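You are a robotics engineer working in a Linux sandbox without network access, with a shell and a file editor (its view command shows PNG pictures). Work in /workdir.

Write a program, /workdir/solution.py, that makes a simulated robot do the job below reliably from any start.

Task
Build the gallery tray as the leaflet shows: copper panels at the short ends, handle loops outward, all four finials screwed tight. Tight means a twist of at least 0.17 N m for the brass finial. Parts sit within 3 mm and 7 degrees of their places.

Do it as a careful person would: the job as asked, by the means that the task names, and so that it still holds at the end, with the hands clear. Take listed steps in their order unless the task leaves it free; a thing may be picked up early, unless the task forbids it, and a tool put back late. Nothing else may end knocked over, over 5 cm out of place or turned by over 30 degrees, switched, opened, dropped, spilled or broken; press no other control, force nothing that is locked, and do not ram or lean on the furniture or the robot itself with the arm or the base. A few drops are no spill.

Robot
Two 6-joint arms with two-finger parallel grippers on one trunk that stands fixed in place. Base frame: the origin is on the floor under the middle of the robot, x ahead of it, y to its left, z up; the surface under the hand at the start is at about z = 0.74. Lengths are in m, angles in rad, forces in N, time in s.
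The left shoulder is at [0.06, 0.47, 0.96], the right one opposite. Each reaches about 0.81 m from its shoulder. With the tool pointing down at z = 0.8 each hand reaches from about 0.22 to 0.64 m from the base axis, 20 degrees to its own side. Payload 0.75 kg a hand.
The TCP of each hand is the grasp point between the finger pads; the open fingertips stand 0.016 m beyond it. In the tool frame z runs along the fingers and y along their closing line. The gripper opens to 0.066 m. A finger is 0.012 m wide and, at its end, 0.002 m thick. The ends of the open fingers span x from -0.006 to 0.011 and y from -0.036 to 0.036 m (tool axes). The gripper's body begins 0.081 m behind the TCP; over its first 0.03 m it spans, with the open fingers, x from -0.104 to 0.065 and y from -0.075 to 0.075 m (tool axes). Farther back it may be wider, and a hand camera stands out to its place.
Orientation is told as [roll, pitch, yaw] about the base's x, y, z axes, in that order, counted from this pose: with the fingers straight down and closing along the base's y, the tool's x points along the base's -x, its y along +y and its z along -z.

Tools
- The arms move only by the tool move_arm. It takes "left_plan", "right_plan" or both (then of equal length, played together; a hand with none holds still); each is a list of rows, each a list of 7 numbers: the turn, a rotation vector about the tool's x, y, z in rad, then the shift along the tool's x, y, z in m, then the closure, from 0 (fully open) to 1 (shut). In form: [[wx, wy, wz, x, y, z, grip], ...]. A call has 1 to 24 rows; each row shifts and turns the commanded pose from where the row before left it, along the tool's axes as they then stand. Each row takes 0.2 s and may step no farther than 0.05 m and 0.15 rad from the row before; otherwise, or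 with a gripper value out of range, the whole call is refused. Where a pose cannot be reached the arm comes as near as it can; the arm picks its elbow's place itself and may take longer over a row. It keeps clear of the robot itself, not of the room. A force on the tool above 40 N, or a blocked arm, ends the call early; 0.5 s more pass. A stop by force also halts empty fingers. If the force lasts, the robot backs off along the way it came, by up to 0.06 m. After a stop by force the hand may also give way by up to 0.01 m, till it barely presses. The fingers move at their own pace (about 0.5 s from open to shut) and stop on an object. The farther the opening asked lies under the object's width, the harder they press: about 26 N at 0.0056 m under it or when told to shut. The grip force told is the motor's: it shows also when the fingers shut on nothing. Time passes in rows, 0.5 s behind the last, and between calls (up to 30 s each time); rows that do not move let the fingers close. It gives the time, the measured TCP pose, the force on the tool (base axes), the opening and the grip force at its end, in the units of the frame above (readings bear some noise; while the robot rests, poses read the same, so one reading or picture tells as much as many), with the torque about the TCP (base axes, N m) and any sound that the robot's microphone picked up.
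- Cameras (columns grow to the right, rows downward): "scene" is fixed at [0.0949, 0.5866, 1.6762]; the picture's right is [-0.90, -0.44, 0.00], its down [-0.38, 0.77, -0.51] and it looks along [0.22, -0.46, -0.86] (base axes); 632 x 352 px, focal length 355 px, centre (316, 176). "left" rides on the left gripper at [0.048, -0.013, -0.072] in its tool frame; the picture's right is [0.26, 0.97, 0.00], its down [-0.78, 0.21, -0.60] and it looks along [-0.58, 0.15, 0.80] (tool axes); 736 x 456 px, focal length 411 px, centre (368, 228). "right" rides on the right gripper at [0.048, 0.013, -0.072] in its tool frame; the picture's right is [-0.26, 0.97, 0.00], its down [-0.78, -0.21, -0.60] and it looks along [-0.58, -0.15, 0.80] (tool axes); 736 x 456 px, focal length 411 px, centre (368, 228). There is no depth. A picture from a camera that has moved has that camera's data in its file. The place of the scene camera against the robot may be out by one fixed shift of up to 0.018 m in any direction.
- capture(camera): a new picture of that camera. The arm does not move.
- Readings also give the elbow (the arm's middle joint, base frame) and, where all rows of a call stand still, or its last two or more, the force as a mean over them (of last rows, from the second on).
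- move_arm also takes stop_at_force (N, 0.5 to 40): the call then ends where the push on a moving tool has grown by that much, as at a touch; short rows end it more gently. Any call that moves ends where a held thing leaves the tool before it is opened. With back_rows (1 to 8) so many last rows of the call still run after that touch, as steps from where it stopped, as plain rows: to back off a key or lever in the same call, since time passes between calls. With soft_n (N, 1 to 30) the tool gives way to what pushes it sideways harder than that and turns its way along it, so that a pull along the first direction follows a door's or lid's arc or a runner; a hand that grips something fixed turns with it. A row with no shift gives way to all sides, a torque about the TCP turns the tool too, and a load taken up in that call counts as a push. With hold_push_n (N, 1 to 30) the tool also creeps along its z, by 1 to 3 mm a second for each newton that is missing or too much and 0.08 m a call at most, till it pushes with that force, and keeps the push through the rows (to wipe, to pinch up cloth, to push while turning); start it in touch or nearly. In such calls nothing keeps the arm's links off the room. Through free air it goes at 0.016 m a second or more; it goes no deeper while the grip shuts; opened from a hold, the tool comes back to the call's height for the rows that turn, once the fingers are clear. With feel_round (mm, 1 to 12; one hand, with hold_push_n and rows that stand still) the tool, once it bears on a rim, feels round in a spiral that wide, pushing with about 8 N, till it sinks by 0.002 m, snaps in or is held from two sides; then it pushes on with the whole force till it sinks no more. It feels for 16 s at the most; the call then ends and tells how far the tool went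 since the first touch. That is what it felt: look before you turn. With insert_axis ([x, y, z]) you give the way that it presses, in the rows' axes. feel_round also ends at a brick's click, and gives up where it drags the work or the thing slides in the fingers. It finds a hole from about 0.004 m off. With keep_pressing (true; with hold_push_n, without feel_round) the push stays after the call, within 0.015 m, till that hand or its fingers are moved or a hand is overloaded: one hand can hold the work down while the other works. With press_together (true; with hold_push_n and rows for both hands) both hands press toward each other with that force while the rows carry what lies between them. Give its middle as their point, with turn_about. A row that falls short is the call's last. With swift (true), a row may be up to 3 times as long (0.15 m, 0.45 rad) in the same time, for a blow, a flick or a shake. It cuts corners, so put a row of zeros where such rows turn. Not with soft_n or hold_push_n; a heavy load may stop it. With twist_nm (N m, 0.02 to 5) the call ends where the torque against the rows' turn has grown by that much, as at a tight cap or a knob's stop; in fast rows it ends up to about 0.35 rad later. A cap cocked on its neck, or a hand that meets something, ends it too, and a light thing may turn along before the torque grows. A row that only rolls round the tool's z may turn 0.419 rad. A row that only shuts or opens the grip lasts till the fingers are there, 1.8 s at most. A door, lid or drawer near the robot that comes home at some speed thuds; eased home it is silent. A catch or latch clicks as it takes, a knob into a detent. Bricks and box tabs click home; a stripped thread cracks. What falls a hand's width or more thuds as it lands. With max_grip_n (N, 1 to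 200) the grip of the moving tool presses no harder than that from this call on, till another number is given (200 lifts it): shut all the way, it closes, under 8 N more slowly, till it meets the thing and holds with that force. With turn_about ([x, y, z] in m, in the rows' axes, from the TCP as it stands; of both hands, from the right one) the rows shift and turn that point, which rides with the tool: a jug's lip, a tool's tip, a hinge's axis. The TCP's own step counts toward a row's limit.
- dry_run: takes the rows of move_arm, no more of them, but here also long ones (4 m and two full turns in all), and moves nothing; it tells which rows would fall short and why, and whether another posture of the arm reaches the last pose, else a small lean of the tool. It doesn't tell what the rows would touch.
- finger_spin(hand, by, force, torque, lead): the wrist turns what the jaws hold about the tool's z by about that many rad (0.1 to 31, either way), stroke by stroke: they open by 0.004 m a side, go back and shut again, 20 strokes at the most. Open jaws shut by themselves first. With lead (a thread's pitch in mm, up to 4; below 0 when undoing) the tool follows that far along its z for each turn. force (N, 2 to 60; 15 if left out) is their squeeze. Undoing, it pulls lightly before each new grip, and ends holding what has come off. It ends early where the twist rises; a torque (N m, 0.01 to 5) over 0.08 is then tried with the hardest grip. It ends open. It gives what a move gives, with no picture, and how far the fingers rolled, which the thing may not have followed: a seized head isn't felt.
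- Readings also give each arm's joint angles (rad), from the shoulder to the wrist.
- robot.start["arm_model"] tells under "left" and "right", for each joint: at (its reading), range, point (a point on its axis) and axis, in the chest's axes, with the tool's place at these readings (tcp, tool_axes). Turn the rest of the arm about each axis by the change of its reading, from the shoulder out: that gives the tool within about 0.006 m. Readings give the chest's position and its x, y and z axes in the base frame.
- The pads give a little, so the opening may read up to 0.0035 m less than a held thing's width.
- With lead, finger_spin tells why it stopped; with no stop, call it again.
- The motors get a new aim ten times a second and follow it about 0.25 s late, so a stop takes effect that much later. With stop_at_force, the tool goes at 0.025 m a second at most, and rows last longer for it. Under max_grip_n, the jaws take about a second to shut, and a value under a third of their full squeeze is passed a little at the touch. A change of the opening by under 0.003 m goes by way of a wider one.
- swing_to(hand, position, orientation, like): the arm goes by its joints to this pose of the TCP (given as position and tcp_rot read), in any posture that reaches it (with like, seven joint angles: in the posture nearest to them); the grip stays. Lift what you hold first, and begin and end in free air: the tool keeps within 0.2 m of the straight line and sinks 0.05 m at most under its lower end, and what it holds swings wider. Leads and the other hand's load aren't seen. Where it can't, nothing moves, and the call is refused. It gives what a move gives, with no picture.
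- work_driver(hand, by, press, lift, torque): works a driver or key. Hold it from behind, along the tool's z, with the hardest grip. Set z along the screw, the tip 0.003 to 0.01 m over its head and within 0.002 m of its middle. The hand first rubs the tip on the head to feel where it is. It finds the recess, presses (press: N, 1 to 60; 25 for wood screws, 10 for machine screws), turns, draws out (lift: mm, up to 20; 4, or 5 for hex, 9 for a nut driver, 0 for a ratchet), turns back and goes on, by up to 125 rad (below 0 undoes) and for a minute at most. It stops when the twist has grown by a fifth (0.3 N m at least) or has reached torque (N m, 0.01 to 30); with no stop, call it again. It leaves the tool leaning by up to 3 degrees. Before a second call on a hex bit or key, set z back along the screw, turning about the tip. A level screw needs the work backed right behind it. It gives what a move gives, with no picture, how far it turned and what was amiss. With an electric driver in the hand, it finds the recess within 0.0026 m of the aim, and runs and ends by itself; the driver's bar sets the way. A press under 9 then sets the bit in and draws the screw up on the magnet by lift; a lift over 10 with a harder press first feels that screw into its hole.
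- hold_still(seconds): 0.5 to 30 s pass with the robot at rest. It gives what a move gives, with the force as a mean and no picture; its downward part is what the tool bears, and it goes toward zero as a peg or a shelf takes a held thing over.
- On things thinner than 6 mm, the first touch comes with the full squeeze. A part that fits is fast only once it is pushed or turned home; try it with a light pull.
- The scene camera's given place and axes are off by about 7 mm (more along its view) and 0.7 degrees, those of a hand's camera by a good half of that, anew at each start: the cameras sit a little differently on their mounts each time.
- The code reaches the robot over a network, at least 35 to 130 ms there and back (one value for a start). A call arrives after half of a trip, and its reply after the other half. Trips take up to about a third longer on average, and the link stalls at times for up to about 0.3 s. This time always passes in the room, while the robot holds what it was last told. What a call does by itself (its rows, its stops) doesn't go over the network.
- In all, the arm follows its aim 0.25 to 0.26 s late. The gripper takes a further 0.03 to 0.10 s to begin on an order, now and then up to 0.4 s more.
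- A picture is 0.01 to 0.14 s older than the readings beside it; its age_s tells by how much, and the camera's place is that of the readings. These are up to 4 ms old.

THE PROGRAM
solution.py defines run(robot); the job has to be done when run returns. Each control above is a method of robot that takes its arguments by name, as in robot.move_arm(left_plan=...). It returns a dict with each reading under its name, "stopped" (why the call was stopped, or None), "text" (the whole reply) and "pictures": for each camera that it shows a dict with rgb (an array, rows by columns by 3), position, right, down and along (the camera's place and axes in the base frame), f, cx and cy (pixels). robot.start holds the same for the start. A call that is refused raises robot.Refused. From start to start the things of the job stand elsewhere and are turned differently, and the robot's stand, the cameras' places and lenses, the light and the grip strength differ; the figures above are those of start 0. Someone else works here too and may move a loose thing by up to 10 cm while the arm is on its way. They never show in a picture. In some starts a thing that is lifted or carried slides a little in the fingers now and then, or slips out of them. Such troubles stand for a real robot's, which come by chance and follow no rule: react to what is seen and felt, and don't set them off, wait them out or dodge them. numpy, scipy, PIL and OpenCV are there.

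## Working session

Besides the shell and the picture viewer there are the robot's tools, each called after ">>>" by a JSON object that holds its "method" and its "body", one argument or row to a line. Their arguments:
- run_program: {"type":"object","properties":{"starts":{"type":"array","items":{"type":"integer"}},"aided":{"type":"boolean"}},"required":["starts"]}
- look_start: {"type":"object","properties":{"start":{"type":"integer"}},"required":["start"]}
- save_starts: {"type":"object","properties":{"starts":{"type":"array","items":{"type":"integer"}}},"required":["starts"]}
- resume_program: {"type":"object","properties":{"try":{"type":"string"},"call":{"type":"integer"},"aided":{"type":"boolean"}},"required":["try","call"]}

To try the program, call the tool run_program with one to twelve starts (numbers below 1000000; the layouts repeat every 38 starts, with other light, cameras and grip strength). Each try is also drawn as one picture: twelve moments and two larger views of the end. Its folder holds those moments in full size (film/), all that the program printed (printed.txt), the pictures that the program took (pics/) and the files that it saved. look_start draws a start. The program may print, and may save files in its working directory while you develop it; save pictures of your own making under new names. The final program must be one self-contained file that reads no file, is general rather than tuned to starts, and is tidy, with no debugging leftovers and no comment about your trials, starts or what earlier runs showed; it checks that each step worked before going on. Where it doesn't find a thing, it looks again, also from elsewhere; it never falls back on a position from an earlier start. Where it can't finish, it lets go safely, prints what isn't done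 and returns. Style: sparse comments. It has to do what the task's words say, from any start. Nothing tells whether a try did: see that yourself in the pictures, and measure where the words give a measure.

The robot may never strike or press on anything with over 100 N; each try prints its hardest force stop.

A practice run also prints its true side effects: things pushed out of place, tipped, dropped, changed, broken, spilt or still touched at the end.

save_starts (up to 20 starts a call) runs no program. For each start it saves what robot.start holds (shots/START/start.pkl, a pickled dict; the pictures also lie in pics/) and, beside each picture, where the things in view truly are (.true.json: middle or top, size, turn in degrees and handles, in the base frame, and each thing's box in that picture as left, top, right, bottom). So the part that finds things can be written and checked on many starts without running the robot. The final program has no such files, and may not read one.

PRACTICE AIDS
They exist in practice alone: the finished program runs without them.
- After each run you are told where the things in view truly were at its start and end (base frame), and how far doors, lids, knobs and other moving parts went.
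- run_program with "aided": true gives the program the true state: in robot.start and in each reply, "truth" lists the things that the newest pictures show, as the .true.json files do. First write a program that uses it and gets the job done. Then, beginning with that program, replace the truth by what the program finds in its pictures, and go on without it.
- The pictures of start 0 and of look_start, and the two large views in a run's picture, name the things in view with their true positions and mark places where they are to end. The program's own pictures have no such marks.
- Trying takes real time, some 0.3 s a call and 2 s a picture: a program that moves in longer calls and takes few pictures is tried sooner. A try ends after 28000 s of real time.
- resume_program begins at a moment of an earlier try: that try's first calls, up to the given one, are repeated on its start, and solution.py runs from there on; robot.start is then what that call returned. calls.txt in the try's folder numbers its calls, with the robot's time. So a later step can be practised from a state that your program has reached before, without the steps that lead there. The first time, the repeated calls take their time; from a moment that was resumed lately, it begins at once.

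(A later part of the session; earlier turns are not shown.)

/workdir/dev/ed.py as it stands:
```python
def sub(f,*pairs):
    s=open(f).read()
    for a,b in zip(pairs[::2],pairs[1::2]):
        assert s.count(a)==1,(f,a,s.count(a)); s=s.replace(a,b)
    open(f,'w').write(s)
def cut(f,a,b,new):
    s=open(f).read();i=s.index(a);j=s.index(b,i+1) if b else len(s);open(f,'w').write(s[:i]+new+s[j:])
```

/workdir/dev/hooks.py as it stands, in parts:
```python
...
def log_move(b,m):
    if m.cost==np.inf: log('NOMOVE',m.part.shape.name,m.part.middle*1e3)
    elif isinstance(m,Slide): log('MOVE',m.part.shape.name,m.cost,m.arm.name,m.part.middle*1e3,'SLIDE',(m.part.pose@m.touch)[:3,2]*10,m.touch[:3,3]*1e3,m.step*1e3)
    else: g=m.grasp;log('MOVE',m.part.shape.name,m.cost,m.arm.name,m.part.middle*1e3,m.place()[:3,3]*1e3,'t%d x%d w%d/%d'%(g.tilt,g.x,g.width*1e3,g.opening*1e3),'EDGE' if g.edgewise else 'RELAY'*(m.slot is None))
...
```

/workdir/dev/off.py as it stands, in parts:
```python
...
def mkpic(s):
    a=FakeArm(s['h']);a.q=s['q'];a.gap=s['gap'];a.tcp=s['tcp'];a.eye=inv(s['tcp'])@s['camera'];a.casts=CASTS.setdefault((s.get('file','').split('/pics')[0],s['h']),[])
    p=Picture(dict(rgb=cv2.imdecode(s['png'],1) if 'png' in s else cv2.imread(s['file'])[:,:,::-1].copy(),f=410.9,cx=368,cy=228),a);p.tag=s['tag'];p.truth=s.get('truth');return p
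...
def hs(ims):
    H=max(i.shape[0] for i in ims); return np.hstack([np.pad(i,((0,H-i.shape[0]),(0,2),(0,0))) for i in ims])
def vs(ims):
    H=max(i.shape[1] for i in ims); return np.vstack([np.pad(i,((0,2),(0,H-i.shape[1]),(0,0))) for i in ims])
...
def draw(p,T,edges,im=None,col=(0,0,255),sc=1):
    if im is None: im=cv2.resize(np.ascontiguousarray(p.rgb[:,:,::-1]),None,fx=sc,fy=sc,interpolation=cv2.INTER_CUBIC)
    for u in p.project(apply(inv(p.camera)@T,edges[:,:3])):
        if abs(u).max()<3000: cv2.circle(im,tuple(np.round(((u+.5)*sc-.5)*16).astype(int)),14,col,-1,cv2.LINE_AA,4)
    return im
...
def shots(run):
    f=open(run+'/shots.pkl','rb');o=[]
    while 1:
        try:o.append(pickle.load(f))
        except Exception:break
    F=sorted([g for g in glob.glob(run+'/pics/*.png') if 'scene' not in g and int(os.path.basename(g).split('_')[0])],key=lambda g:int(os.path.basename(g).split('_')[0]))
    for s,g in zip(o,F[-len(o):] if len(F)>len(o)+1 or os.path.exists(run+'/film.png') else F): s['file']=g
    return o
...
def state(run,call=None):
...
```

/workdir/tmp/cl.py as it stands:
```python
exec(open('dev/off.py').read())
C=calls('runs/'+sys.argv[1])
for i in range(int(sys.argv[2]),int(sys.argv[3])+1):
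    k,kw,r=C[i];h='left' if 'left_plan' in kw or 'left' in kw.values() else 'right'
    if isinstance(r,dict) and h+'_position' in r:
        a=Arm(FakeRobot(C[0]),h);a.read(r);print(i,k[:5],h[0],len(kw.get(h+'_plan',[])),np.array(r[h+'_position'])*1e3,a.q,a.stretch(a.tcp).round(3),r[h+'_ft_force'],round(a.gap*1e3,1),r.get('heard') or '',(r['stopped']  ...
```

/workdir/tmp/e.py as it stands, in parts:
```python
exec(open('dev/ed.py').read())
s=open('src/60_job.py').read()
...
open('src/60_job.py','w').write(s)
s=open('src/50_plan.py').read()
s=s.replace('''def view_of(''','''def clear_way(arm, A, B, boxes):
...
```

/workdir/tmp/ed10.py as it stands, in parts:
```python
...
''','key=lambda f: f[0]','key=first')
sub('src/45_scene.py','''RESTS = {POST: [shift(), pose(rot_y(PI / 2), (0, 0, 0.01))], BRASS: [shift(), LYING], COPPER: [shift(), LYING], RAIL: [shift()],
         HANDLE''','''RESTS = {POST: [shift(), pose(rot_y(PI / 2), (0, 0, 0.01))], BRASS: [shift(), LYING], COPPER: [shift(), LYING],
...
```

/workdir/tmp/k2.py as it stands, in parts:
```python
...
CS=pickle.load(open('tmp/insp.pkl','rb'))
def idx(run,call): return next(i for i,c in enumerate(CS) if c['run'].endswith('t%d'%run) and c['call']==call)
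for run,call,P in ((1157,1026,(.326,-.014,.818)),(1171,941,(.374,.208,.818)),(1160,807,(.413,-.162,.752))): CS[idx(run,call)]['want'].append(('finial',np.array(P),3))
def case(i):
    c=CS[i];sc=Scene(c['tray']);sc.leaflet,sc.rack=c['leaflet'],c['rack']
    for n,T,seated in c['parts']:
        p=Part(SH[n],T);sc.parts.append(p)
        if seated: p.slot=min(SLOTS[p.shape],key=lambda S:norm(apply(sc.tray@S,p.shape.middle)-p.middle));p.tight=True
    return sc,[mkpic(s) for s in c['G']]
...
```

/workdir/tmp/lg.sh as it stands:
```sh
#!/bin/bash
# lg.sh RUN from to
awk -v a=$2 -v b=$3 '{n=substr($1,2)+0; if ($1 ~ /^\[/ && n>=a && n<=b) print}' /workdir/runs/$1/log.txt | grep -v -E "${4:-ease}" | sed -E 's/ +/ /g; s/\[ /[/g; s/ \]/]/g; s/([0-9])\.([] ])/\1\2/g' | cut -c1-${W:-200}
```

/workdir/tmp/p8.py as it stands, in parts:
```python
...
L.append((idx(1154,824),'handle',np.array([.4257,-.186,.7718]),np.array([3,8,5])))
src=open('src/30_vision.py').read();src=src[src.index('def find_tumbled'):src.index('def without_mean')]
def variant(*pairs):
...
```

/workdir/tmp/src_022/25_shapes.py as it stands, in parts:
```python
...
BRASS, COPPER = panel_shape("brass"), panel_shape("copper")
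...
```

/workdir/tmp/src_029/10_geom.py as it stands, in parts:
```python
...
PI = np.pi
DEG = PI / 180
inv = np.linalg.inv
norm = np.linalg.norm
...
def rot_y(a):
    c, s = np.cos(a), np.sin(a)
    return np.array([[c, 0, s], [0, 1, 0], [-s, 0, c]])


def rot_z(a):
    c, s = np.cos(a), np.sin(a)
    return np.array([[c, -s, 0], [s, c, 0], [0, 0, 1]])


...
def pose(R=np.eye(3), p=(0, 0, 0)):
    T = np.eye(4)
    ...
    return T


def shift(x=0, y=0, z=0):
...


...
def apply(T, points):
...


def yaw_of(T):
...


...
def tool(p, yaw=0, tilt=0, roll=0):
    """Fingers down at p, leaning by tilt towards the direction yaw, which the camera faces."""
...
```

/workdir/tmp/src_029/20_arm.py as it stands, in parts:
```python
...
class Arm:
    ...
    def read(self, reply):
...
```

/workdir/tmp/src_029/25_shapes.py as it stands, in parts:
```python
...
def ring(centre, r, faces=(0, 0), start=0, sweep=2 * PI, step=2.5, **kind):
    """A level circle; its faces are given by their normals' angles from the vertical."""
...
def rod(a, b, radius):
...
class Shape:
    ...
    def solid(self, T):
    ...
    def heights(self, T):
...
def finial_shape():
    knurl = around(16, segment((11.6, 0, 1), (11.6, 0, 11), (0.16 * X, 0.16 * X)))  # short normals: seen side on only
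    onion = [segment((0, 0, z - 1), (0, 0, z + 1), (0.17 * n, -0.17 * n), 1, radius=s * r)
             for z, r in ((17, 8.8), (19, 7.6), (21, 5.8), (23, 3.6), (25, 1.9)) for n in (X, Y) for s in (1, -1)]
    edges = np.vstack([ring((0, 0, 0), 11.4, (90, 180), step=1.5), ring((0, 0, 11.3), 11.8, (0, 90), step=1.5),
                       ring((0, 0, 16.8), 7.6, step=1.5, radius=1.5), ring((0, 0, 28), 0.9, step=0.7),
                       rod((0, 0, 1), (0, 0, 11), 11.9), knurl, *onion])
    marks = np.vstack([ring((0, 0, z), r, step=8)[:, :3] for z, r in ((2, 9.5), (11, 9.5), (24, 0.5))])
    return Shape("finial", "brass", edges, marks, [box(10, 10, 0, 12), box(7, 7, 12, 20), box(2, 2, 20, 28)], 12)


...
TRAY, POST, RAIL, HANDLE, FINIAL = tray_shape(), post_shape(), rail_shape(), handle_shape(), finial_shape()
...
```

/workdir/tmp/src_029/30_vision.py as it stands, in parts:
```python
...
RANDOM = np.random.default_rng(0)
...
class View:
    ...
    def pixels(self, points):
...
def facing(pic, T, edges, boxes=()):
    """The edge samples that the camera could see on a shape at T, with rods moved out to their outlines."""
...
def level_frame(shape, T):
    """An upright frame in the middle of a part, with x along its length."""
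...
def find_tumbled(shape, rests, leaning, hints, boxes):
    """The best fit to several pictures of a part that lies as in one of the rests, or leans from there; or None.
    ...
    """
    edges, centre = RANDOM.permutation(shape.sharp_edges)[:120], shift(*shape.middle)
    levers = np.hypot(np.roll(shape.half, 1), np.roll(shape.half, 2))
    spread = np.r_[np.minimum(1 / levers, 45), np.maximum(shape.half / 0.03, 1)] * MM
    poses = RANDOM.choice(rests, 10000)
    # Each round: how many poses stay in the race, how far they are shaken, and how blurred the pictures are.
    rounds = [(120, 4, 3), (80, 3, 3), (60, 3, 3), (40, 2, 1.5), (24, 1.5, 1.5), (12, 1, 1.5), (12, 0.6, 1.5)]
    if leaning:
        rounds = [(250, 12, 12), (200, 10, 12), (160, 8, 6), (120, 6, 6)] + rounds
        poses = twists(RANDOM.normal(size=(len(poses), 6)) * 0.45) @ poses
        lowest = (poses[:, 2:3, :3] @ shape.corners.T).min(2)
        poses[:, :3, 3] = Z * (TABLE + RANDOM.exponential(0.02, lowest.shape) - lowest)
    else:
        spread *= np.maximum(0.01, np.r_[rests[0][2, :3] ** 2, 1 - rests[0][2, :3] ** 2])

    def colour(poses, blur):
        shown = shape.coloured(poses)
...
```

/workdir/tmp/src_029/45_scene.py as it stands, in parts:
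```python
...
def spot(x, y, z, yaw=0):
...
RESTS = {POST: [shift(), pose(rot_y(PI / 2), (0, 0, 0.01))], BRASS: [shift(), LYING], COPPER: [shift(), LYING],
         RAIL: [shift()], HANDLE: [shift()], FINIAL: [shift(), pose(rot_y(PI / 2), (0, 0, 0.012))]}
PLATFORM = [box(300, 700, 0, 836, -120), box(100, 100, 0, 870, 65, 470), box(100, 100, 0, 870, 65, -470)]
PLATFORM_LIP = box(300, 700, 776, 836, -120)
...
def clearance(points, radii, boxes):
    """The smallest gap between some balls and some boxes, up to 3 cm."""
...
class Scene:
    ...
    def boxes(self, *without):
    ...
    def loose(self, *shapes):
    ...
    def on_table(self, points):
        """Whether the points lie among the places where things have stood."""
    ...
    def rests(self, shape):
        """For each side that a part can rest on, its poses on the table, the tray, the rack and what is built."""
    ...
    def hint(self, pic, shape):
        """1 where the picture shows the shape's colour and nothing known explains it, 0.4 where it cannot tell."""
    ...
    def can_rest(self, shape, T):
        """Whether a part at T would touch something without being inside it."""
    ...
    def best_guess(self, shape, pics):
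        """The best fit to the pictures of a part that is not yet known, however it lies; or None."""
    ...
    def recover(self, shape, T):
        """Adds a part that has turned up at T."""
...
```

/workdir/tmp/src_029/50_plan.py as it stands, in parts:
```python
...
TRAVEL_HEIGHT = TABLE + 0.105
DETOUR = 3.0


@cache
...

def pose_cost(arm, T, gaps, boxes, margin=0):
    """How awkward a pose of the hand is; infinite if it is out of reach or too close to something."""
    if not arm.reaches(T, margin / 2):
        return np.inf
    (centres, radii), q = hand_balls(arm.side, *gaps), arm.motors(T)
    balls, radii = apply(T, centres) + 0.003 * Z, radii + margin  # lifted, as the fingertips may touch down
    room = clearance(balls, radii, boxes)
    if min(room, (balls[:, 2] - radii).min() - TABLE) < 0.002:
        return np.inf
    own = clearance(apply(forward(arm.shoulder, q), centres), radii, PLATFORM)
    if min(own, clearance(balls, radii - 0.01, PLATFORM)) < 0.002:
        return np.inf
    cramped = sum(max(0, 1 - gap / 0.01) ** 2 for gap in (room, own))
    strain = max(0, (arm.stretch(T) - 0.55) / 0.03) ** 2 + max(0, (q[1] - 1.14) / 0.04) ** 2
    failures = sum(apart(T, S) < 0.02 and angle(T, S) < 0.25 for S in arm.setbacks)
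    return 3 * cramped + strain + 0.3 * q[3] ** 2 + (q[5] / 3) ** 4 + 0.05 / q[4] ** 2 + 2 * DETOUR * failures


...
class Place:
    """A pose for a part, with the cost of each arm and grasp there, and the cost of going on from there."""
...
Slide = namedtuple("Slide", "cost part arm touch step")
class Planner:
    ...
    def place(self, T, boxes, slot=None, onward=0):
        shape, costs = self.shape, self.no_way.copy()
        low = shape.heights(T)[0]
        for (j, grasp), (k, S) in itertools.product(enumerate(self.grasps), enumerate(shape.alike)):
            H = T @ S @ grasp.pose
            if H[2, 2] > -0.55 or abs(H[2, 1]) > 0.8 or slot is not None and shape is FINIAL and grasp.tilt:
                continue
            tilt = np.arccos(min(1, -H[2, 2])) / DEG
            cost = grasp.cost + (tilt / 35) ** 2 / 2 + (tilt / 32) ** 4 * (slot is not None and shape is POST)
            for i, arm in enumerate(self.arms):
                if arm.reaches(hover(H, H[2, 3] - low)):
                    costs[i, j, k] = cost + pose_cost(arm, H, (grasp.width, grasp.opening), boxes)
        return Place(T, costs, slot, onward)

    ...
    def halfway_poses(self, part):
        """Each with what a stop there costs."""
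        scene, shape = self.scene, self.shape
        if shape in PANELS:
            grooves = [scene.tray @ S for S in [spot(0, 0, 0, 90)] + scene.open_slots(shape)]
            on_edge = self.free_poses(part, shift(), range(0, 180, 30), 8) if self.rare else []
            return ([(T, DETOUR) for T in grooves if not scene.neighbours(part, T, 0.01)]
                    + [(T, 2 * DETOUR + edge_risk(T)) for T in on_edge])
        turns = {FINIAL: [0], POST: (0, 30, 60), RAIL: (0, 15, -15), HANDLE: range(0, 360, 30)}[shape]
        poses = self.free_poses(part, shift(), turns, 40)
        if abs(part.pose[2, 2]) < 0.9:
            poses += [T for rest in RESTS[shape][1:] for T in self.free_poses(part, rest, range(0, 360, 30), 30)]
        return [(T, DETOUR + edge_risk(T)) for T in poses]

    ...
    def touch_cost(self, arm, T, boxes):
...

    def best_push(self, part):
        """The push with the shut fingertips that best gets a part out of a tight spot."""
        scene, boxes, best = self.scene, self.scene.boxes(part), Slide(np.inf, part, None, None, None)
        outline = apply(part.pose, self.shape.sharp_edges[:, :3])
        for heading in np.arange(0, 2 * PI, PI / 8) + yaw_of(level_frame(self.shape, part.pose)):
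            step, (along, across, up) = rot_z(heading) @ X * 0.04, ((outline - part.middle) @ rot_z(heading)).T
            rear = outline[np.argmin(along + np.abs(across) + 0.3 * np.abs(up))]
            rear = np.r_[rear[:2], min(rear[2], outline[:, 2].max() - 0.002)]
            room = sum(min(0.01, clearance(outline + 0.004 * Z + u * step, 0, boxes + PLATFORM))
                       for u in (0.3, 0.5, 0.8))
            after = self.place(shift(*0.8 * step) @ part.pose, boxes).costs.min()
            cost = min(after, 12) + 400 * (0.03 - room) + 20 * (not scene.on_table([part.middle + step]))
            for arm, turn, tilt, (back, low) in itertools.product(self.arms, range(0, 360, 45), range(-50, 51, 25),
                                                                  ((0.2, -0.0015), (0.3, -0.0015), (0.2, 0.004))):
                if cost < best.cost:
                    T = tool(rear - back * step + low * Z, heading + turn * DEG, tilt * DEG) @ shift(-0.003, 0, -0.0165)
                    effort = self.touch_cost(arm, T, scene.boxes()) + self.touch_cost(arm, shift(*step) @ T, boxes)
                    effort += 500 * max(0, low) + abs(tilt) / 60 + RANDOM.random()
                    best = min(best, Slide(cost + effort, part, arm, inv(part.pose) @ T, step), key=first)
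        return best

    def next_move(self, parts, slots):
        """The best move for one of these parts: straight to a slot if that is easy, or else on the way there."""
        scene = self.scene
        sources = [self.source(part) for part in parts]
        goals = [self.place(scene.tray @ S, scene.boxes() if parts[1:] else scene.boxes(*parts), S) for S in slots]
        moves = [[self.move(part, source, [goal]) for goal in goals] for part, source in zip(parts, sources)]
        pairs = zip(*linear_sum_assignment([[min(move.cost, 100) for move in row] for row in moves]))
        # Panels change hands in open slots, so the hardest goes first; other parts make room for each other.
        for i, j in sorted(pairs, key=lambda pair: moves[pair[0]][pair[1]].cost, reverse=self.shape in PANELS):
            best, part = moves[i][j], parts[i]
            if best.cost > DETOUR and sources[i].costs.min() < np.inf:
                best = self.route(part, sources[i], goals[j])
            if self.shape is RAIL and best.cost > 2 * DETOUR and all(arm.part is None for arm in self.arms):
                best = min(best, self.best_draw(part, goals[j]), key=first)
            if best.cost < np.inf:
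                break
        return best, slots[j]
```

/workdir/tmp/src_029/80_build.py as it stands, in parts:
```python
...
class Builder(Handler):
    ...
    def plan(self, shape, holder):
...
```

```bash
cd /workdir && export OMP_NUM_THREADS=1 && W=130 tmp/lg.sh 029_start1160 814 900 "ease|tray" | grep -v "guess finial$" | head -30; W=130 tmp/lg.sh 029_start1160 1250 1700 "ease|tray" | grep -E "\[4[01][0-9.]+ -2[23]" | head; echo; W=130 tmp/lg.sh 029_start1171 1200 1800 "ease|tray|stroke|tighten|guess finial$" | grep -v "guess finial [-0-9.]* \[[3-9]" | head -40
```

```text
[814 1297s p202] DEVDROP finial [391 -121.4 864.6]
[814 1297s p202] TROUBLE dev drop
[818 1301s p203] INSPECT [422.6 -157.1 760]
[826 1319s p206] doubtful finial 15.4 [419.7 -233.8 758.4]
[833 1339s p209] no finial 2.64 0.338 [420.3 -234.1 755.9] [1.9 0.9 9.8]
[835 1354s p210] guess finial 11 [417.3 -230.5 752.1]
[839 1359s p212] guess finial 9.75 [410 -238.2 752]
[843 1365s p214] guess finial 18.6 [425.5 -233.8 752]
[845 1369s p215] guess finial 10.5 [324.7 18.8 799.5]
[848 1377s p216] guess finial 4.97 [462.2 47.2 755.3]
[850 1381s p217] guess finial 17 [456.2 -33.2 779]
[852 1384s p218] guess finial 16.8 [476.4 92.5 769.5]
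[855 1392s p219] guess finial 3.89 [528.8 150 776]
[857 1397s p220] guess finial 13 [415.9 -234.9 753.4]
[861 1405s p222] guess finial 1.94 [431.4 -77.9 778]
[869 1420s p225] guess finial -0.134 [200.9 -483 754]
[872 1426s p226] guess finial 17.7 [471.8 65 764.8]
[874 1429s p227] guess finial 6.59 [493.6 141 757.2]
[882 1440s p230] guess finial 13.2 [472.2 196.2 770.4]
[888 1452s p232] guess finial 14.9 [328.8 94.2 788.8]
[892 1460s p234] guess finial 8.22 [466.1 371 775]
[896 1467s p236] guess finial 3.5 [522.3 396.9 745.9]
[896 1467s p236] MOVE finial 0.542 right [550 -372.6 753.9] [345.2 -118.3 803] t0 x0 w23/37 
[899 1472s p237] part 55 0.529 0.963 [0 -0 0 -0.6 0 -0.1]
[1286 2099s p324] guess finial 5.56 [413.2 -234.7 763.1]
[1350 2206s p354] guess finial 14.9 [417 -239 755.4]
[1360 2220s p359] guess finial 14.8 [414.9 -236.2 752.1]
[1364 2226s p361] guess finial 10.1 [413.1 -238 761.1]
[1438 2341s p396] guess finial 9.06 [414.5 -238.1 764]

[1204 1911s p270] finial 0.565 [-0.5 -0.4 0.5] 6.78
[1211 1924s p271] finial 0.624 [-0.5 -0.4 0.3] 5.96
[1218 1938s p272] finial 0.546 [-0.4 -0.3 -0] 4.87
[1225 1951s p273] finial 0.515 [-0.5 -0.4 0.3] 4.3
[1232 1964s p274] finial 0.521 [-0.5 -0.4 0.1] 3.29
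[1239 1976s p275] finial 0.564 [-0.5 -0.4 0.2] 2.51
[1246 1990s p276] finial 0.525 [-0.4 -0.3 -0] 1.5
[1249 1995s p276] reply move_arm {'stopped': 'stopped in row 8 (left hand): the torque grew by the amount asked; the commanded pos
[1254 1998s p277] finial 0.569 [-0.4 0.2 -0.1] 1.05
[1264 2008s p278] part 76 0.784 0.963 [0 0 -0 0.4 0.3 0]
[1264 2008s p278] MOVE finial 3.87 right [253.5 -45.7 752] SLIDE [-0 -0 -10] [-15.4 6.3 36.4] [-22.7 32.9 0]
[1267 2018s p279] part 49 0.671 0.856 [9.1 0 0 0 0.6 0.2]
[1273 2025s p279] pressed [-0.3 -0.4 -0] [-0.7 0 0.2]
[1274 2028s p279] slid [-22 32.9 0.8] [-1 -2.5 1.5]
[1278 2035s p280] INSPECT [232.3 -12.7 760]
[1286 2055s p283] found finial 109 0.655 [251.3 -26.2 752] [10 0 0]
[1286 2055s p283] MOVE finial 3.58 left [251.3 -26.2 752] SLIDE [-0 0 -10] [-24.5 -9.8 -8.3] [-16.4 -36.5 0]
[1290 2071s p284] part 58 0.707 0.802 [10.2 0 0 0 -0.2 0.2]
[1296 2078s p284] pressed [-0.2 -0.9 -0.2] [1.2 -0.7 1.3]
[1297 2080s p284] slid [-16.1 -36.9 1.5] [-0.5 3.9 0.6]
[1301 2087s p285] INSPECT [235.1 -62.1 760]
[1308 2101s p288] no finial 7 0.355 [239.5 -39.3 756.2] [0.9 1.7 9.8]
[1312 2116s p289] guess finial 25.3 [242 -40.3 754]
[1321 2133s p293] guess finial 10.4 [240.5 -44.9 757]
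[1324 2140s p294] guess finial 11.9 [241.2 -46.3 752]
[1401 2261s p326] guess finial 0.369 [294.3 -73.7 781.5]
[1409 2269s p330] guess finial 9.97 [236.1 -42.3 751.9]
[1414 2280s p332] guess finial 19.2 [242.3 -41.4 754]
[1428 2306s p338] guess finial 18.8 [241 -46 752]
[1430 2309s p339] guess finial 21.6 [240.6 -34.7 757.2]
[1461 2356s p354] guess finial 0 [104.7 -691.6 752]
[1483 2381s p365] guess finial 8.7 [238.2 -37.2 750.7]
[1485 2384s p366] guess finial 11.2 [231.7 -32.7 752]
[1488 2392s p367] guess finial 19.9 [242.5 -40 754.1]
[1502 2418s p373] guess finial 10.7 [240.9 -41.8 754]
[1520 2450s p381] guess finial 11.8 [282 204.8 774]
[1533 2471s p387] guess finial 1.73 [245.6 -727.9 752]
[1547 2487s p394] guess finial 3.46 [291 -74.1 770]
[1555 2496s p398] guess finial 11.6 [238.5 -38.8 753.8]
[1557 2499s p399] guess finial 10.7 [240.6 -48.3 758.4]
```

```bash
cd /workdir && W=210 tmp/lg.sh 029_start1167 1150 1180 "ease" | head -24; echo; W=150 tmp/lg.sh 029_start1185 753 825 "ease" | head -34
```

```text
[1154 1916s p260] tighten -0.876 25.7 0.203 [5.6 4.6 0.6] 22.2
[1155 1917s p260] tighten -0.802 31.5 0.218 [4.7 3.8 -0.3] 22.2
[1156 1918s p260] tighten -0.734 42.9 0.292 [6.5 6.2 0.6] 22.2
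[1157 1919s p260] tighten -0.655 44 0.384 [3.5 3.2 -1.3] 22.2
[1162 1924s p261] tray 420 0.808 [0.4 0.1 -3.5 0 0.9 0.2] [1 0.8 0.8 0.1 0.1 0.2]
[1162 1924s p261] part 62 0.608 0.963 [0 0 0 0.2 -0 0.2]
[1162 1924s p261] MOVE finial 6.76 right [400.4 -101.1 753.9] [400 30 750] t-30 x0 w23/37 RELAY
[1164 1932s p262] part 35 0.438 0.949 [0 -0 0 0.1 0.1 -0.1]
[1168 1938s p262] reply move_arm {'stopped': 'stopped in row 1 (right hand): the force on the tool passed its limit at 53 N (the readings are from after the stop); the commanded pose is now the measured one', '
[1168 1938s p262] TROUBLE stopped in row 1 (right hand): the force on the tool passed its limit at 53 N (the readings are from after the stop); the commanded pose is now the measured one
[1168 1938s p262] MOVE finial 7.54 right [400.5 -101.1 753.7] [400 30 750] t-30 x0 w23/37 RELAY
[1172 1944s p263] part 62 0.596 0.963 [-0 0 0 -0 -0.6 -0.1]
[1177 1950s p264] part 30 0.405 0.584 [-0 0 0 -0.4 -0.2 -0.2]
[1180 1954s p265] part 61 0.587 0.963 [-0 0 -0 -0.1 0.1 -0.1]

[753 1270s p186] reply move_arm {'stopped': 'stopped in row 1 (left hand): the held thing left the tool; the commanded pose is now the measured one', 
[753 1270s p186] TROUBLE stopped in row 1 (left hand): the held thing left the tool; the commanded pose is now the measured one
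[758 1278s p187] tray 613 0.835 [-0.3 0.1 -55.9 -5 -4.8 0.4] [0.9 0.8 0.6 0 0.1 0.1]
[758 1278s p187] INSPECT [490.9 170.9 760]
[766 1297s p190] found brass panel 321 0.79 [482.9 184.4 741.3] [0 10 0.1]
[766 1297s p190] MOVE brass panel 4.56 left [482.9 184.4 741.3] [469.9 169.9 741.5] t0 x-35 w39/49 EDGE
[768 1307s p191] part 120 0.87 0.955 [-0 -0.7 -0 0.1 0.3 -0.1]
[773 1313s p192] part 126 0.913 0.955 [0 1.1 0 -0.2 -0.2 -0.3]
[775 1315s p192] at grasp [-0.4 -3 -2.4 -0 0.3 0.1] [-2.5 2.8 9.4]
[776 1316s p192] gap 38.7 [2.4 3.9 2.4 -0 -2.6 -0.1]
[776 1316s p192] MOVE brass panel 3.11 right [482.6 184.1 741.2] [364.9 -60.8 750.4] t0 x15 w3/21 
[779 1322s p193] load 20 37 0.308 [1.2 136.8 -21.1 -2.9 0.2 -0.5] 3.36
[787 1333s p194] gap 0 [5.9 27.7 -7.8 13.2 1.8 7.3]
[792 1342s p195] load 13 26 0.22 [-7.3 -50.1 27.8 -5.8 -0.2 -2.5] 8.3
[792 1342s p195] tray 130 0.812 [-0 -0.1 -0.6 -0.1 0.3 -0.3] [1 0.9 2.7 0.2 0.3 0.3]
[793 1347s p195] seated 0.00374 [-0.8 -0.1] [-0.3 0.6 5.7]
[794 1348s p195] TROUBLE the brass panel is not in the fingers
[794 1348s p195] MOVE brass panel 4.56 left [482.6 184.1 741.2] [469.5 169.7 741.5] t0 x-35 w39/49 EDGE
[797 1353s p196] part 124 0.899 0.955 [0 7.3 0.1 1.4 0.1 -0.5]
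[802 1358s p197] part 121 0.877 0.955 [0 0.3 0 -0.3 -0.3 -0.4]
[804 1361s p197] at grasp [-3.6 -2.9 -4.4 -0.8 0.1 0.3] [-0.6 1.5 9.3]
[805 1362s p197] gap 38.7 [3.4 4.7 3.2 0.8 -1.8 -0.4]
[805 1362s p197] MOVE brass panel 3.11 right [482.9 182.7 741.4] [364.5 -60.9 749.7] t0 x15 w3/21 
[808 1368s p198] load 19 35 0.297 [-6.5 54 -33.3 -2.7 0.4 -2.2] 3.06
[816 1378s p199] gap 0 [12.6 29.4 -12.7 13.5 3.1 7.8]
[821 1387s p200] load 14 22 0.19 [-2.8 71.4 5.3 -6.6 -0.2 -1.2] 4.15
[821 1387s p200] tray 133 0.842 [0.2 -0.1 2.2 0.3 -0.1 -0.1] [1 0.9 2.7 0.2 0.3 0.2]
[822 1392s p200] seated 0.00891 [-0.3 -0.1] [-1.5 2 6.9]
[823 1394s p200] TROUBLE the brass panel is not in the fingers
[823 1394s p200] MOVE brass panel 4.6 left [482.9 182.7 741.4] [469.7 168.3 741.7] t0 x-35 w39/49 EDGE
```

```bash
cd /workdir && export OMP_NUM_THREADS=1 && cat > tmp/v9.py <<'E'
exec(open('dev/off.py').read())
rows=[]
for run,ks,P in (('029_start1160',range(204,210),(.42,-.234,.75)),('029_start1171',(286,287,288,289,293,294),(.24,-.04,.75))):
    S=shots('runs/'+run);ims=[]
    for k in ks:
        p=mkpic(S[k]);ims.append(cv2.resize(cv2.getRectSubPix(np.ascontiguousarray(p.rgb[:,:,::-1]),(110,110),tuple(p.pixels(np.array(P)).tolist())),(190,190),interpolation=cv2.INTER_CUBIC))
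    rows.append(hs(ims))
S=shots('runs/029_start1185')
rows.append(hs([cv2.resize(mkpic(S[k]).rgb[:,:,::-1],None,fx=.52,fy=.52,interpolation=cv2.INTER_AREA) for k in (192,193,194)]))
for k in 192,193,194,198,199: print(k,S[k]['h'],[(t['centre'],t.get('turn')) for t in S[k]['truth'] if 'brass panel' in t['name'] and (t['centre'][2]>.8 or t['centre'][2]<.75)], S[k]['held'] and apply(S[k]['tcp']@S[k]['hold'],BRASS.middle)*1e3)
cv2.imwrite('tmp/a.png',vs(rows))
E
python3 tmp/v9.py; python3 tmp/cl.py 029_start1167 1163 1170 | cut -c1-220
```

```text
192 left [([0.484, 0.179, 0.741], None)] None
193 left [([0.371, -0.026, 0.896], None)] [374.05 -11.61 905.53]
194 right [([0.37, -0.026, 0.897], None)] None
198 left [([0.369, -0.023, 0.897], None)] [372.12  -9.4  906.73]
199 right [([0.369, -0.022, 0.898], None)] None
1163 move_ r 24 [405.8 -71.5 874.5] [0.84 0.68 1.16 0.04 1.28 2.31] 0.537 [0.5, 0.8, 1.1] 66.0  
1165 move_ r 5 [ 407.4 -106.4  868.1] [0.62 0.47 1.67 0.68 0.82 1.7 ] 0.449 [2.5, 3.5, -0.5] 37.0  
1166 swing r 0 [ 406.6 -106.4  868.1] [0.62 0.47 1.68 0.68 0.82 1.7 ] 0.448 [3.1, 3.1, -2.1] 37.0  
1167 move_ r 4 [ 408.  -107.9  825.2] [0.62 0.55 1.71 0.78 0.73 1.56] 0.441 [-12.3, -16.9, 26.8] 39.4  
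1168 move_ r 1 [ 408.3 -108.3  825.5] [0.61 0.55 1.71 0.79 0.74 1.55] 0.441 [-1.8, -3.6, 7.2] 39.8  stopped in row 1 (right hand): the force on the tool passed 
1169 move_ r 4 [ 408.7 -108.7  866.5] [0.61 0.47 1.69 0.72 0.82 1.66] 0.446 [-0.1, 0.3, -1.2] 36.6  
1170 swing r 0 [ 408.6 -108.7  868.8] [0.61 0.47 1.68 0.71 0.82 1.67] 0.446 [0.1, 0.0, -3.0] 36.6  
```

View /workdir/tmp/a.png

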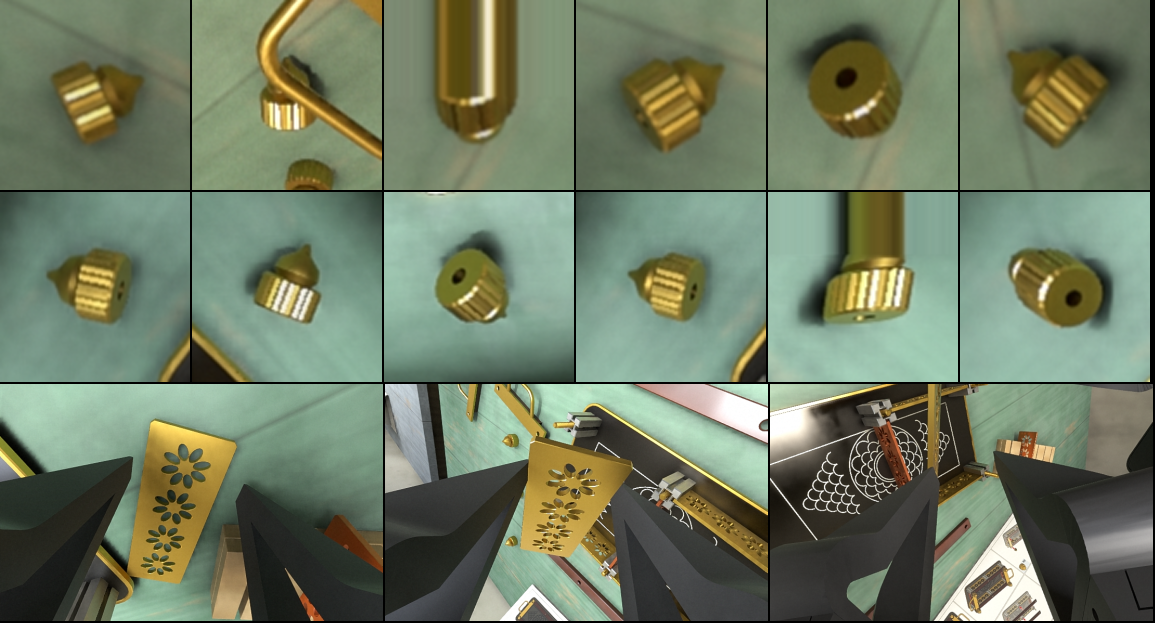

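```bash
cd /workdir && export OMP_NUM_THREADS=1 && sed -n 1,58p src/25_shapes.py && python3 tmp/k1.py | grep -E "^[0-9]+ 029|^[0-9]+ [0-9]+$" | cut -c1-120
```

```text
# ---------------------------------------------------------------- shapes
# They are drawn in mm. An edge sample is a row of: point, direction, the normals of the two faces that meet
# there, a radius if it is the outline of a round rod, and 1 if it is a painted line.

MM = 0.001
TABLE = 0.74
FLOOR = 0.010
X, Y, Z = np.eye(3)
CUBE = np.array(list(itertools.product((-1, 1), repeat=3)))
SQUARE = CUBE[::2] * [1, 1, 0]


def samples(points, along, faces, radius=0, line=0):
    out = np.zeros((len(points), 14))
    out[:, :3], out[:, 3:6], out[:, 6:9], out[:, 9:12], out[:, 12:] = points * MM, along, *faces, (radius * MM, line)
    return out


def segment(a, b, faces=(Z, Z), step=2.5, **kind):
    a, b = np.array(a, float), np.array(b, float)
    n = max(1, round(norm(b - a) / step))
    return samples(a + np.outer((np.arange(n) + 0.5) / n, b - a), (b - a) / norm(b - a), faces, **kind)


def ring(centre, r, faces=(0, 0), start=0, sweep=2 * PI, step=2.5, **kind):
    """A level circle; its faces are given by their normals' angles from the vertical."""
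    n = max(4, round(sweep * r / step))
    a = start + sweep * (np.arange(n) + 0.5) / n
    out = np.c_[np.cos(a), np.sin(a), 0 * a]
    normals = [out * np.sin(f * DEG) + Z * np.cos(f * DEG) for f in faces]
    return samples(np.add(centre, r * out), np.cross(Z, out), normals, **kind)


def rod(a, b, radius):
    return np.vstack([segment(a, b, (9 * Z, -9 * Z), radius=s * radius) for s in (1, -1)])


def moved(T, edges):
    turned = (edges[:, 3:12].reshape(-1, 3) @ T[:3, :3].T).reshape(-1, 9)
    return np.c_[apply(T, edges[:, :3]), turned, edges[:, 12:]]


def around(count, *edges):
    return np.vstack([moved(flat(0, 0, 0, 2 * PI * k / count), np.vstack(edges)) for k in range(count)])


def upside_down(height):
    return pose(rot_x(PI), (0, 0, height * MM))


def both_ways_up(height, *edges):
    return np.vstack([*edges, moved(upside_down(height), np.vstack(edges))])


def slab(a, b, low, high, step=2.5):
    top = around(2, segment((1 - a, b, high), (a - 1, b, high), (Z, Y), step),
464 029_1149 1174 MISS finial [ 338 -227  751] off 18 views 2 
467 029_1150 342 MISS post [342 -16 755] off 63 views 3 
478 029_1154 633 MISS rail [312 -65 815] off 64 views 3 [('rail', array([317, -62, 807]), '58.6')]
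481 029_1154 783 MISS handle [ 338 -250  769] off 19 views 3 
487 029_1157 353 MISS brass panel [498 236 760] off 13 views 3 [('brass panel', array([497, 244, 759]), '646')]
497 029_1160 127 MISS post [580 333 760] off 48 views 3 [('post', array([588, 324, 760]), '162')]
499 029_1160 416 MISS brass panel [535 194 763] off 33 views 3 [('brass panel', array([542, 186, 763]), '465')]
500 029_1160 638 MISS rail [562  23 744] off 38 views 3 [('rail', array([567,  14, 744]), '241')]
567 277
```

```bash
cd /workdir && export OMP_NUM_THREADS=1 && python3 - <<'E'
exec(open('dev/ed.py').read())
sub('src/45_scene.py','''         RAIL: [shift()], HANDLE: [shift()], FINIAL: [shift(), pose(rot_y(PI / 2), (0, 0, 0.012))]}''',
'''         RAIL: [shift()], HANDLE: [shift()],
         FINIAL: [shift(), pose(rot_y(PI / 2), (0, 0, 0.012)), pose(rot_y(120 * DEG), (0, 0, 0.0163))]}''')
sub('src/50_plan.py',"for rest in RESTS[shape][1:] for T","for rest in RESTS[shape][1:2] for T")
sub('src/25_shapes.py','''                       rod((0, 0, 1), (0, 0, 11), 11.9), knurl, *onion])''','''                       ring((0, 0, 0), 3, (180, 180), step=1.5), rod((0, 0, 1), (0, 0, 11), 11.9), knurl, *onion])''')
E
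cat > tmp/p6.py <<'E'
exec(open('tmp/k2.py').read())
rows=[]
def idx(run,call): return max(i for i,c in enumerate(CS) if c['run'].endswith('t%d'%run) and c['call']==call)
for i in idx(1160,818),idx(1171,1301),idx(1149,1174):
  sh=FINIAL;sc,pics=case(i);hints={p:sc.hint(p,sh) for p in pics}
  for lean in 0,1,1:
    f=find_tumbled(sh,sc.rests(sh)[-1],lean,hints,sc.boxes()+[PLATFORM_LIP])
    print(i,lean,round(f.worth),f.count,round(f.match,2),round(f.surplus),f.pose[:3,3]*1e3,np.arccos(f.pose[2,2])/DEG,sc.can_rest(sh,f.pose))
  P=apply(f.pose,sh.middle);r=90;ims=[]
  for p in pics:
        h=np.dstack([sc.hint(p,sh)*255]*3).astype(np.uint8);im=np.ascontiguousarray(p.rgb[:,:,::-1])
        h=draw(p,f.pose,facing(p,f.pose,sh.edges,sc.boxes()+sh.solid(f.pose)),None,sc=3);c=p.pixels(P)
        ims+=[cv2.getRectSubPix(h,(200,200),tuple((c*3+1).tolist())),cv2.resize(cv2.getRectSubPix(np.dstack([sc.hint(p,sh)*255]*3).astype(np.uint8),(67,67),tuple(c.tolist())),(150,150))]
  rows.append(hs(ims))
cv2.imwrite('tmp/a.png',vs(rows))
E
python3 tmp/p6.py
```

```text
504 0 62 144 0.63 68 [ 426.75 -239.79  755.73] 119.0980599984224 True
504 1 -3 59 0.31 -4 [ 417.34 -234.15  756.98] 135.63014886417548 True
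504 1 -2 46 0.3 -4 [470.6  -40.3  755.02] 125.90755641678322 False
531 0 121 206 0.72 111 [246.58 -34.9  755.7 ] 116.42388659746057 True
531 1 2 100 0.34 2 [239.73 -36.26 741.22] 6.397585483385749 TrueTraceback (most recent call last):
  File "/workdir/tmp/p6.py", line 8, in <module>
    print(i,lean,round(f.worth),f.count,round(f.match,2),round(f.surplus),f.pose[:3,3]*1e3,np.arccos(f.pose[2,2])/DEG,sc.can_rest(sh,f.pose))
                       ^^^^^^^
AttributeError: 'NoneType' object has no attribute 'worth'
```

View /workdir/tmp/a.png

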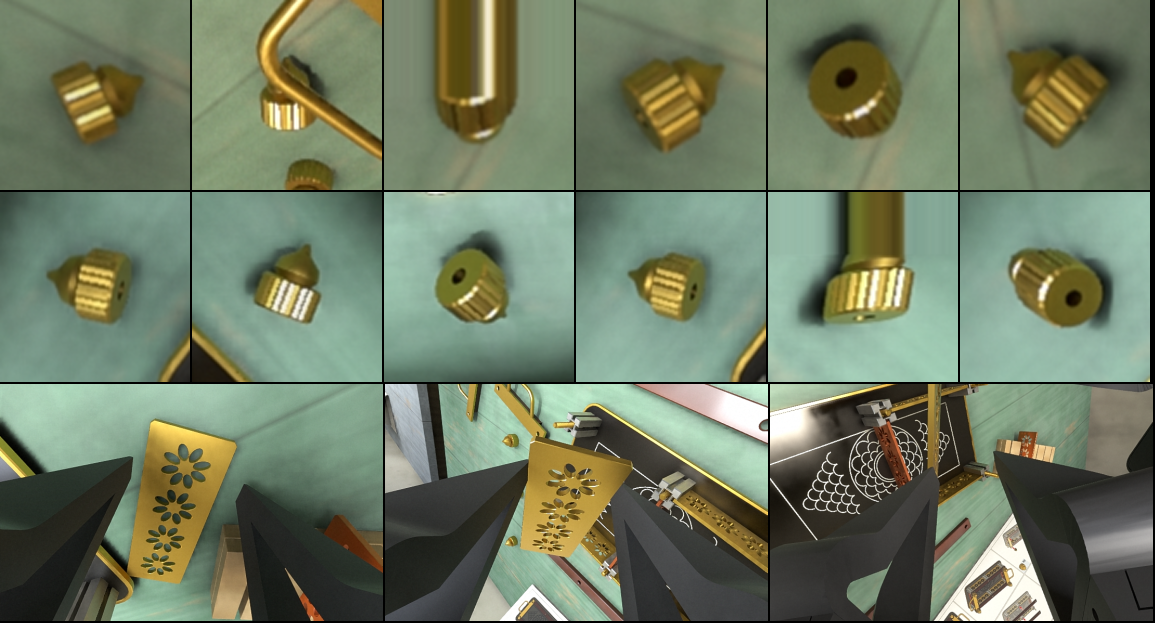

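```bash
cd /workdir && export OMP_NUM_THREADS=1 && python3 - <<'E'
exec(open('dev/ed.py').read())
sub('src/30_vision.py',"(160, 8, 6), (120, 6, 6)] + rounds","(160, 8, 6), (120, 6, 6)] * (shape not in (POST, FINIAL)) + rounds")
sub('src/45_scene.py',"pose(rot_y(120 * DEG), (0, 0, 0.0163))","pose(rot_y(118 * DEG), (0, 0, 0.016))")
sub('tmp/k2.py',"return next(i for i,c in enumerate(CS) if","return max(i for i,c in enumerate(CS) if")
sub('tmp/p6.py',"for lean in 0,1,1:\n    f=find_tumbled(sh,sc.rests(sh)[-1],","for lean in 1,1,1,0:\n    f=find_tumbled(sh,sc.rests(sh)[-1-lean],","    print(i,lean,round","    f and print(i,lean,round")
E
python3 tmp/p6.py
```

```text
504 1 51 143 0.64 69 [ 426.68 -239.98  754.94] 114.92035224400253 True
504 1 57 151 0.67 77 [ 426.76 -239.83  755.09] 115.45258648591688 True
504 1 59 151 0.69 79 [ 426.75 -239.84  754.98] 114.99255762751034 True
504 0 64 150 0.66 75 [ 426.75 -239.74  755.6 ] 117.93564861175636 True
531 1 82 180 0.64 87 [246.71 -34.97 755.49] 116.28874323783214 True
531 1 113 222 0.73 122 [246.62 -34.94 755.68] 116.31543814173146 True
531 1 105 202 0.72 110 [246.54 -34.77 755.56] 116.4579634666264 True
531 0 121 203 0.72 110 [246.65 -34.88 755.77] 117.47045855855242 True
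464 1 69 177 0.59 77 [ 341.49 -212.28  751.6 ] 94.7209238747063 True
464 1 77 194 0.6 86 [ 341.4  -212.37  750.97] 89.97414260848132 True
464 1 93 217 0.65 106 [ 341.4  -212.25  750.88] 88.96954767592449 True
464 0 20 107 0.41 21 [ 335.22 -219.04  754.01] 117.65882046492068 True
```

View /workdir/tmp/a.png

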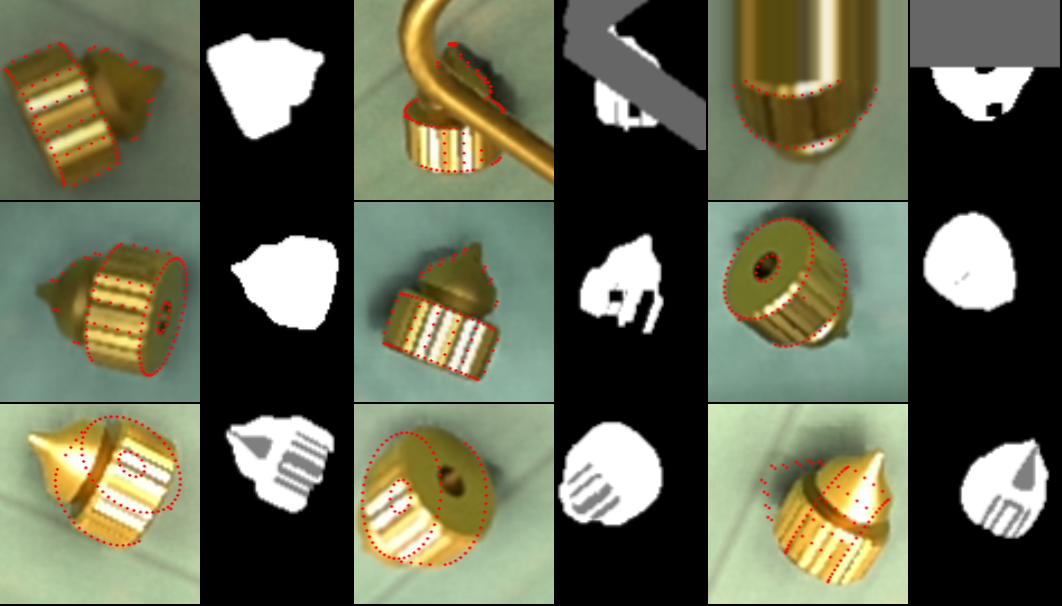

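```bash
cd /workdir && export OMP_NUM_THREADS=1 && python3 - <<'E'
exec(open('dev/ed.py').read())
sub('src/50_plan.py','''def pose_cost(arm, T, gaps, boxes, margin=0):''','''def roofed(points, radii, boxes):
    """Whether a box hangs over some balls, so that they cannot go straight up."""
    above = [(T, half) for T, half in boxes if T[2, 3] - np.abs(T[2, :3]) @ half > points[:, 2].min() + 0.02]
    return any(clearance(points + z * Z, radii, above) < 0.001 for z in (0.015, 0.03, 0.045, 0.06, 0.07))


def pose_cost(arm, T, gaps, boxes, margin=0):''',
'''    if min(own, clearance(balls, radii - 0.01, PLATFORM)) < 0.002:''','''    if min(own, clearance(balls, radii - 0.01, PLATFORM)) < 0.002 or roofed(balls, radii, boxes):''',
'''        low = shape.heights(T)[0]
        for (j''','''        low = shape.heights(T)[0]
        if slot is None and roofed(apply(T, shape.edges[:, :3]), 0, boxes):
            return Place(T, costs)
        for (j''')
cut('src/50_plan.py',"    def best_push(self, part):","    def next_move(",'''    def best_push(self, part):
        """The push with the shut fingertips that best gets a part out of a tight spot."""
        scene, boxes, best = self.scene, self.scene.boxes(part), Slide(np.inf, part, None, None, None)
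        outline = apply(part.pose, self.shape.sharp_edges[:, :3])
        run_ups = (0.008, -0.0015), (0.012, -0.0015), (0.008, 0.004), (0.05, -0.0015)
        for heading in np.arange(0, 2 * PI, PI / 8) + yaw_of(level_frame(self.shape, part.pose)):
            way, (along, across, up) = rot_z(heading) @ X, ((outline - part.middle) @ rot_z(heading)).T
            rear = outline[np.argmin(along + np.abs(across) + 0.3 * np.abs(up))]
            rear = np.r_[rear[:2], min(rear[2], outline[:, 2].max() - 0.002)]
            room = sum(min(0.01, clearance(outline + 0.004 * Z + d * way, 0, boxes + PLATFORM))
                       for d in (0.012, 0.02, PUSH))
            after = self.place(shift(*PUSH * way) @ part.pose, boxes).costs.min()
            cost = min(after, 12) + 400 * (0.03 - room) + 20 * (not scene.on_table([part.middle + 0.04 * way]))
            for arm, turn, tilt, (back, low) in itertools.product(self.arms, range(0, 360, 45), range(-50, 51, 25),
                                                                  run_ups):
                if cost < best.cost:
                    T = tool(rear - back * way + low * Z, heading + turn * DEG, tilt * DEG) @ shift(-0.003, 0, -0.0165)
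                    step = (back + PUSH) * way
                    effort = self.touch_cost(arm, T, scene.boxes()) + 500 * max(0, low) + 40 * back + abs(tilt) / 60
                    effort += max(self.touch_cost(arm, shift(*u * step) @ T, boxes) for u in (0.5, 1)) + RANDOM.random()
                    best = min(best, Slide(cost + effort, part, arm, inv(part.pose) @ T, step), key=first)
        return best

''')
sub('src/50_plan.py',"DETOUR = 3.0\n","DETOUR = 3.0\nPUSH = 0.032\n")
E
cat > tmp/p5.py <<'E'
exec(open('tmp/k2.py').read())
exec(open('dev/hooks.py').read().split('def log_move')[1].split('START=')[0].join(['def log_move','']))
def log(*a): print(*a)
import time
def go(run,call,i):
    b=state(run,call);sc=b.scene;b.shift_tray=lambda *a:False
    if i: s0,pics=case(i);sc.recover(FINIAL,s0.best_guess(FINIAL,pics).pose)
    for p in sc.parts: p.tight=True
    p=sc.loose(FINIAL)[-1]
    for k in range(5):
        t=time.time();m=b.plan(FINIAL,None);print('   ',apply(inv(sc.tray),p.middle)*1e3,'%.0fs'%(time.time()-t),end=' ');log_move(b,m)
        if m.cost==np.inf or not isinstance(m,Slide) and m.slot is not None: break
        m.part.pose=shift(*m.step/norm(m.step)*PUSH)@m.part.pose if isinstance(m,Slide) else m.place()
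go('028_start1167',1151,next(i for i,c in enumerate(CS) if c['run'].endswith('028_start1167') and c['call']>1150))
go('029_start1167',1162,0)
go('029_start1160',None,idx(1160,818))
go('029_start1171',None,idx(1171,1301))
E
python3 tmp/p5.py
```

```text
    [-166.87   11.56    0.31] 3s NOMOVE finial [360.44 -90.78 750.34]
    [-202.98   18.39    1.75] 3s MOVE finial 9.967762481625762 right [ 349.09 -130.25  751.99] [235.  90. 740.] t45 x0 w23/37 RELAY
    [  4.59 154.18   3.73] 0s MOVE finial 0.8205244464814093 left [235.  90. 754.] [338.42 200.51 803.23] t0 x0 w23/37 
    [-231.5   -24.19   -1.05] 6s MOVE finial 16.62350194655956 right [ 418.36 -230.56  749.14] [280.   0. 752.] t90 x0 w23/29 RELAY
    [  2.58 130.3    1.79] 3s MOVE finial 8.649608775381958 left [281.    13.96 752.  ] [310.  90. 740.] t-45 x0 w23/37 RELAY
    [ 80.49 106.81   3.77] 0s MOVE finial 0.8525519552232387 left [310.  90. 754.] [357.37 131.22 803.24] t0 x0 w23/37 
    [-117.23  129.77   -0.78] 4s MOVE finial 13.270784647655985 right [235.81 -40.79 749.27] SLIDE [  0.  -0. -10.] [-28.69   8.32  11.76] [12.52 42.18  0.  ]
    [-86.9  119.55  -0.78] 2s MOVE finial 9.506858752054278 left [244.91 -10.11 749.27] SLIDE [  0.  -0. -10.] [-16.43 -23.78   6.92] [ 20.97 -38.68   0.  ]
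    [-115.57  105.33   -0.78] 8s MOVE finial 17.662349629995212 right [260.17 -38.24 749.27] SLIDE [  0.  -0. -10.] [-11.94 -18.64 -10.48] [-11.38 -38.35   0.  ]
    [-145.89  115.55   -0.77] 3s MOVE finial 10.193795022792763 right [251.06 -68.92 749.27] SLIDE [  0.  -0. -10.] [-28.69   8.32  11.76] [12.52 42.18  0.  ]
    [-115.57  105.33   -0.78] 5s MOVE finial 18.694128140564125 left [260.17 -38.24 749.27] [370.   0. 762.] t-90 x0 w23/29 RELAY
```

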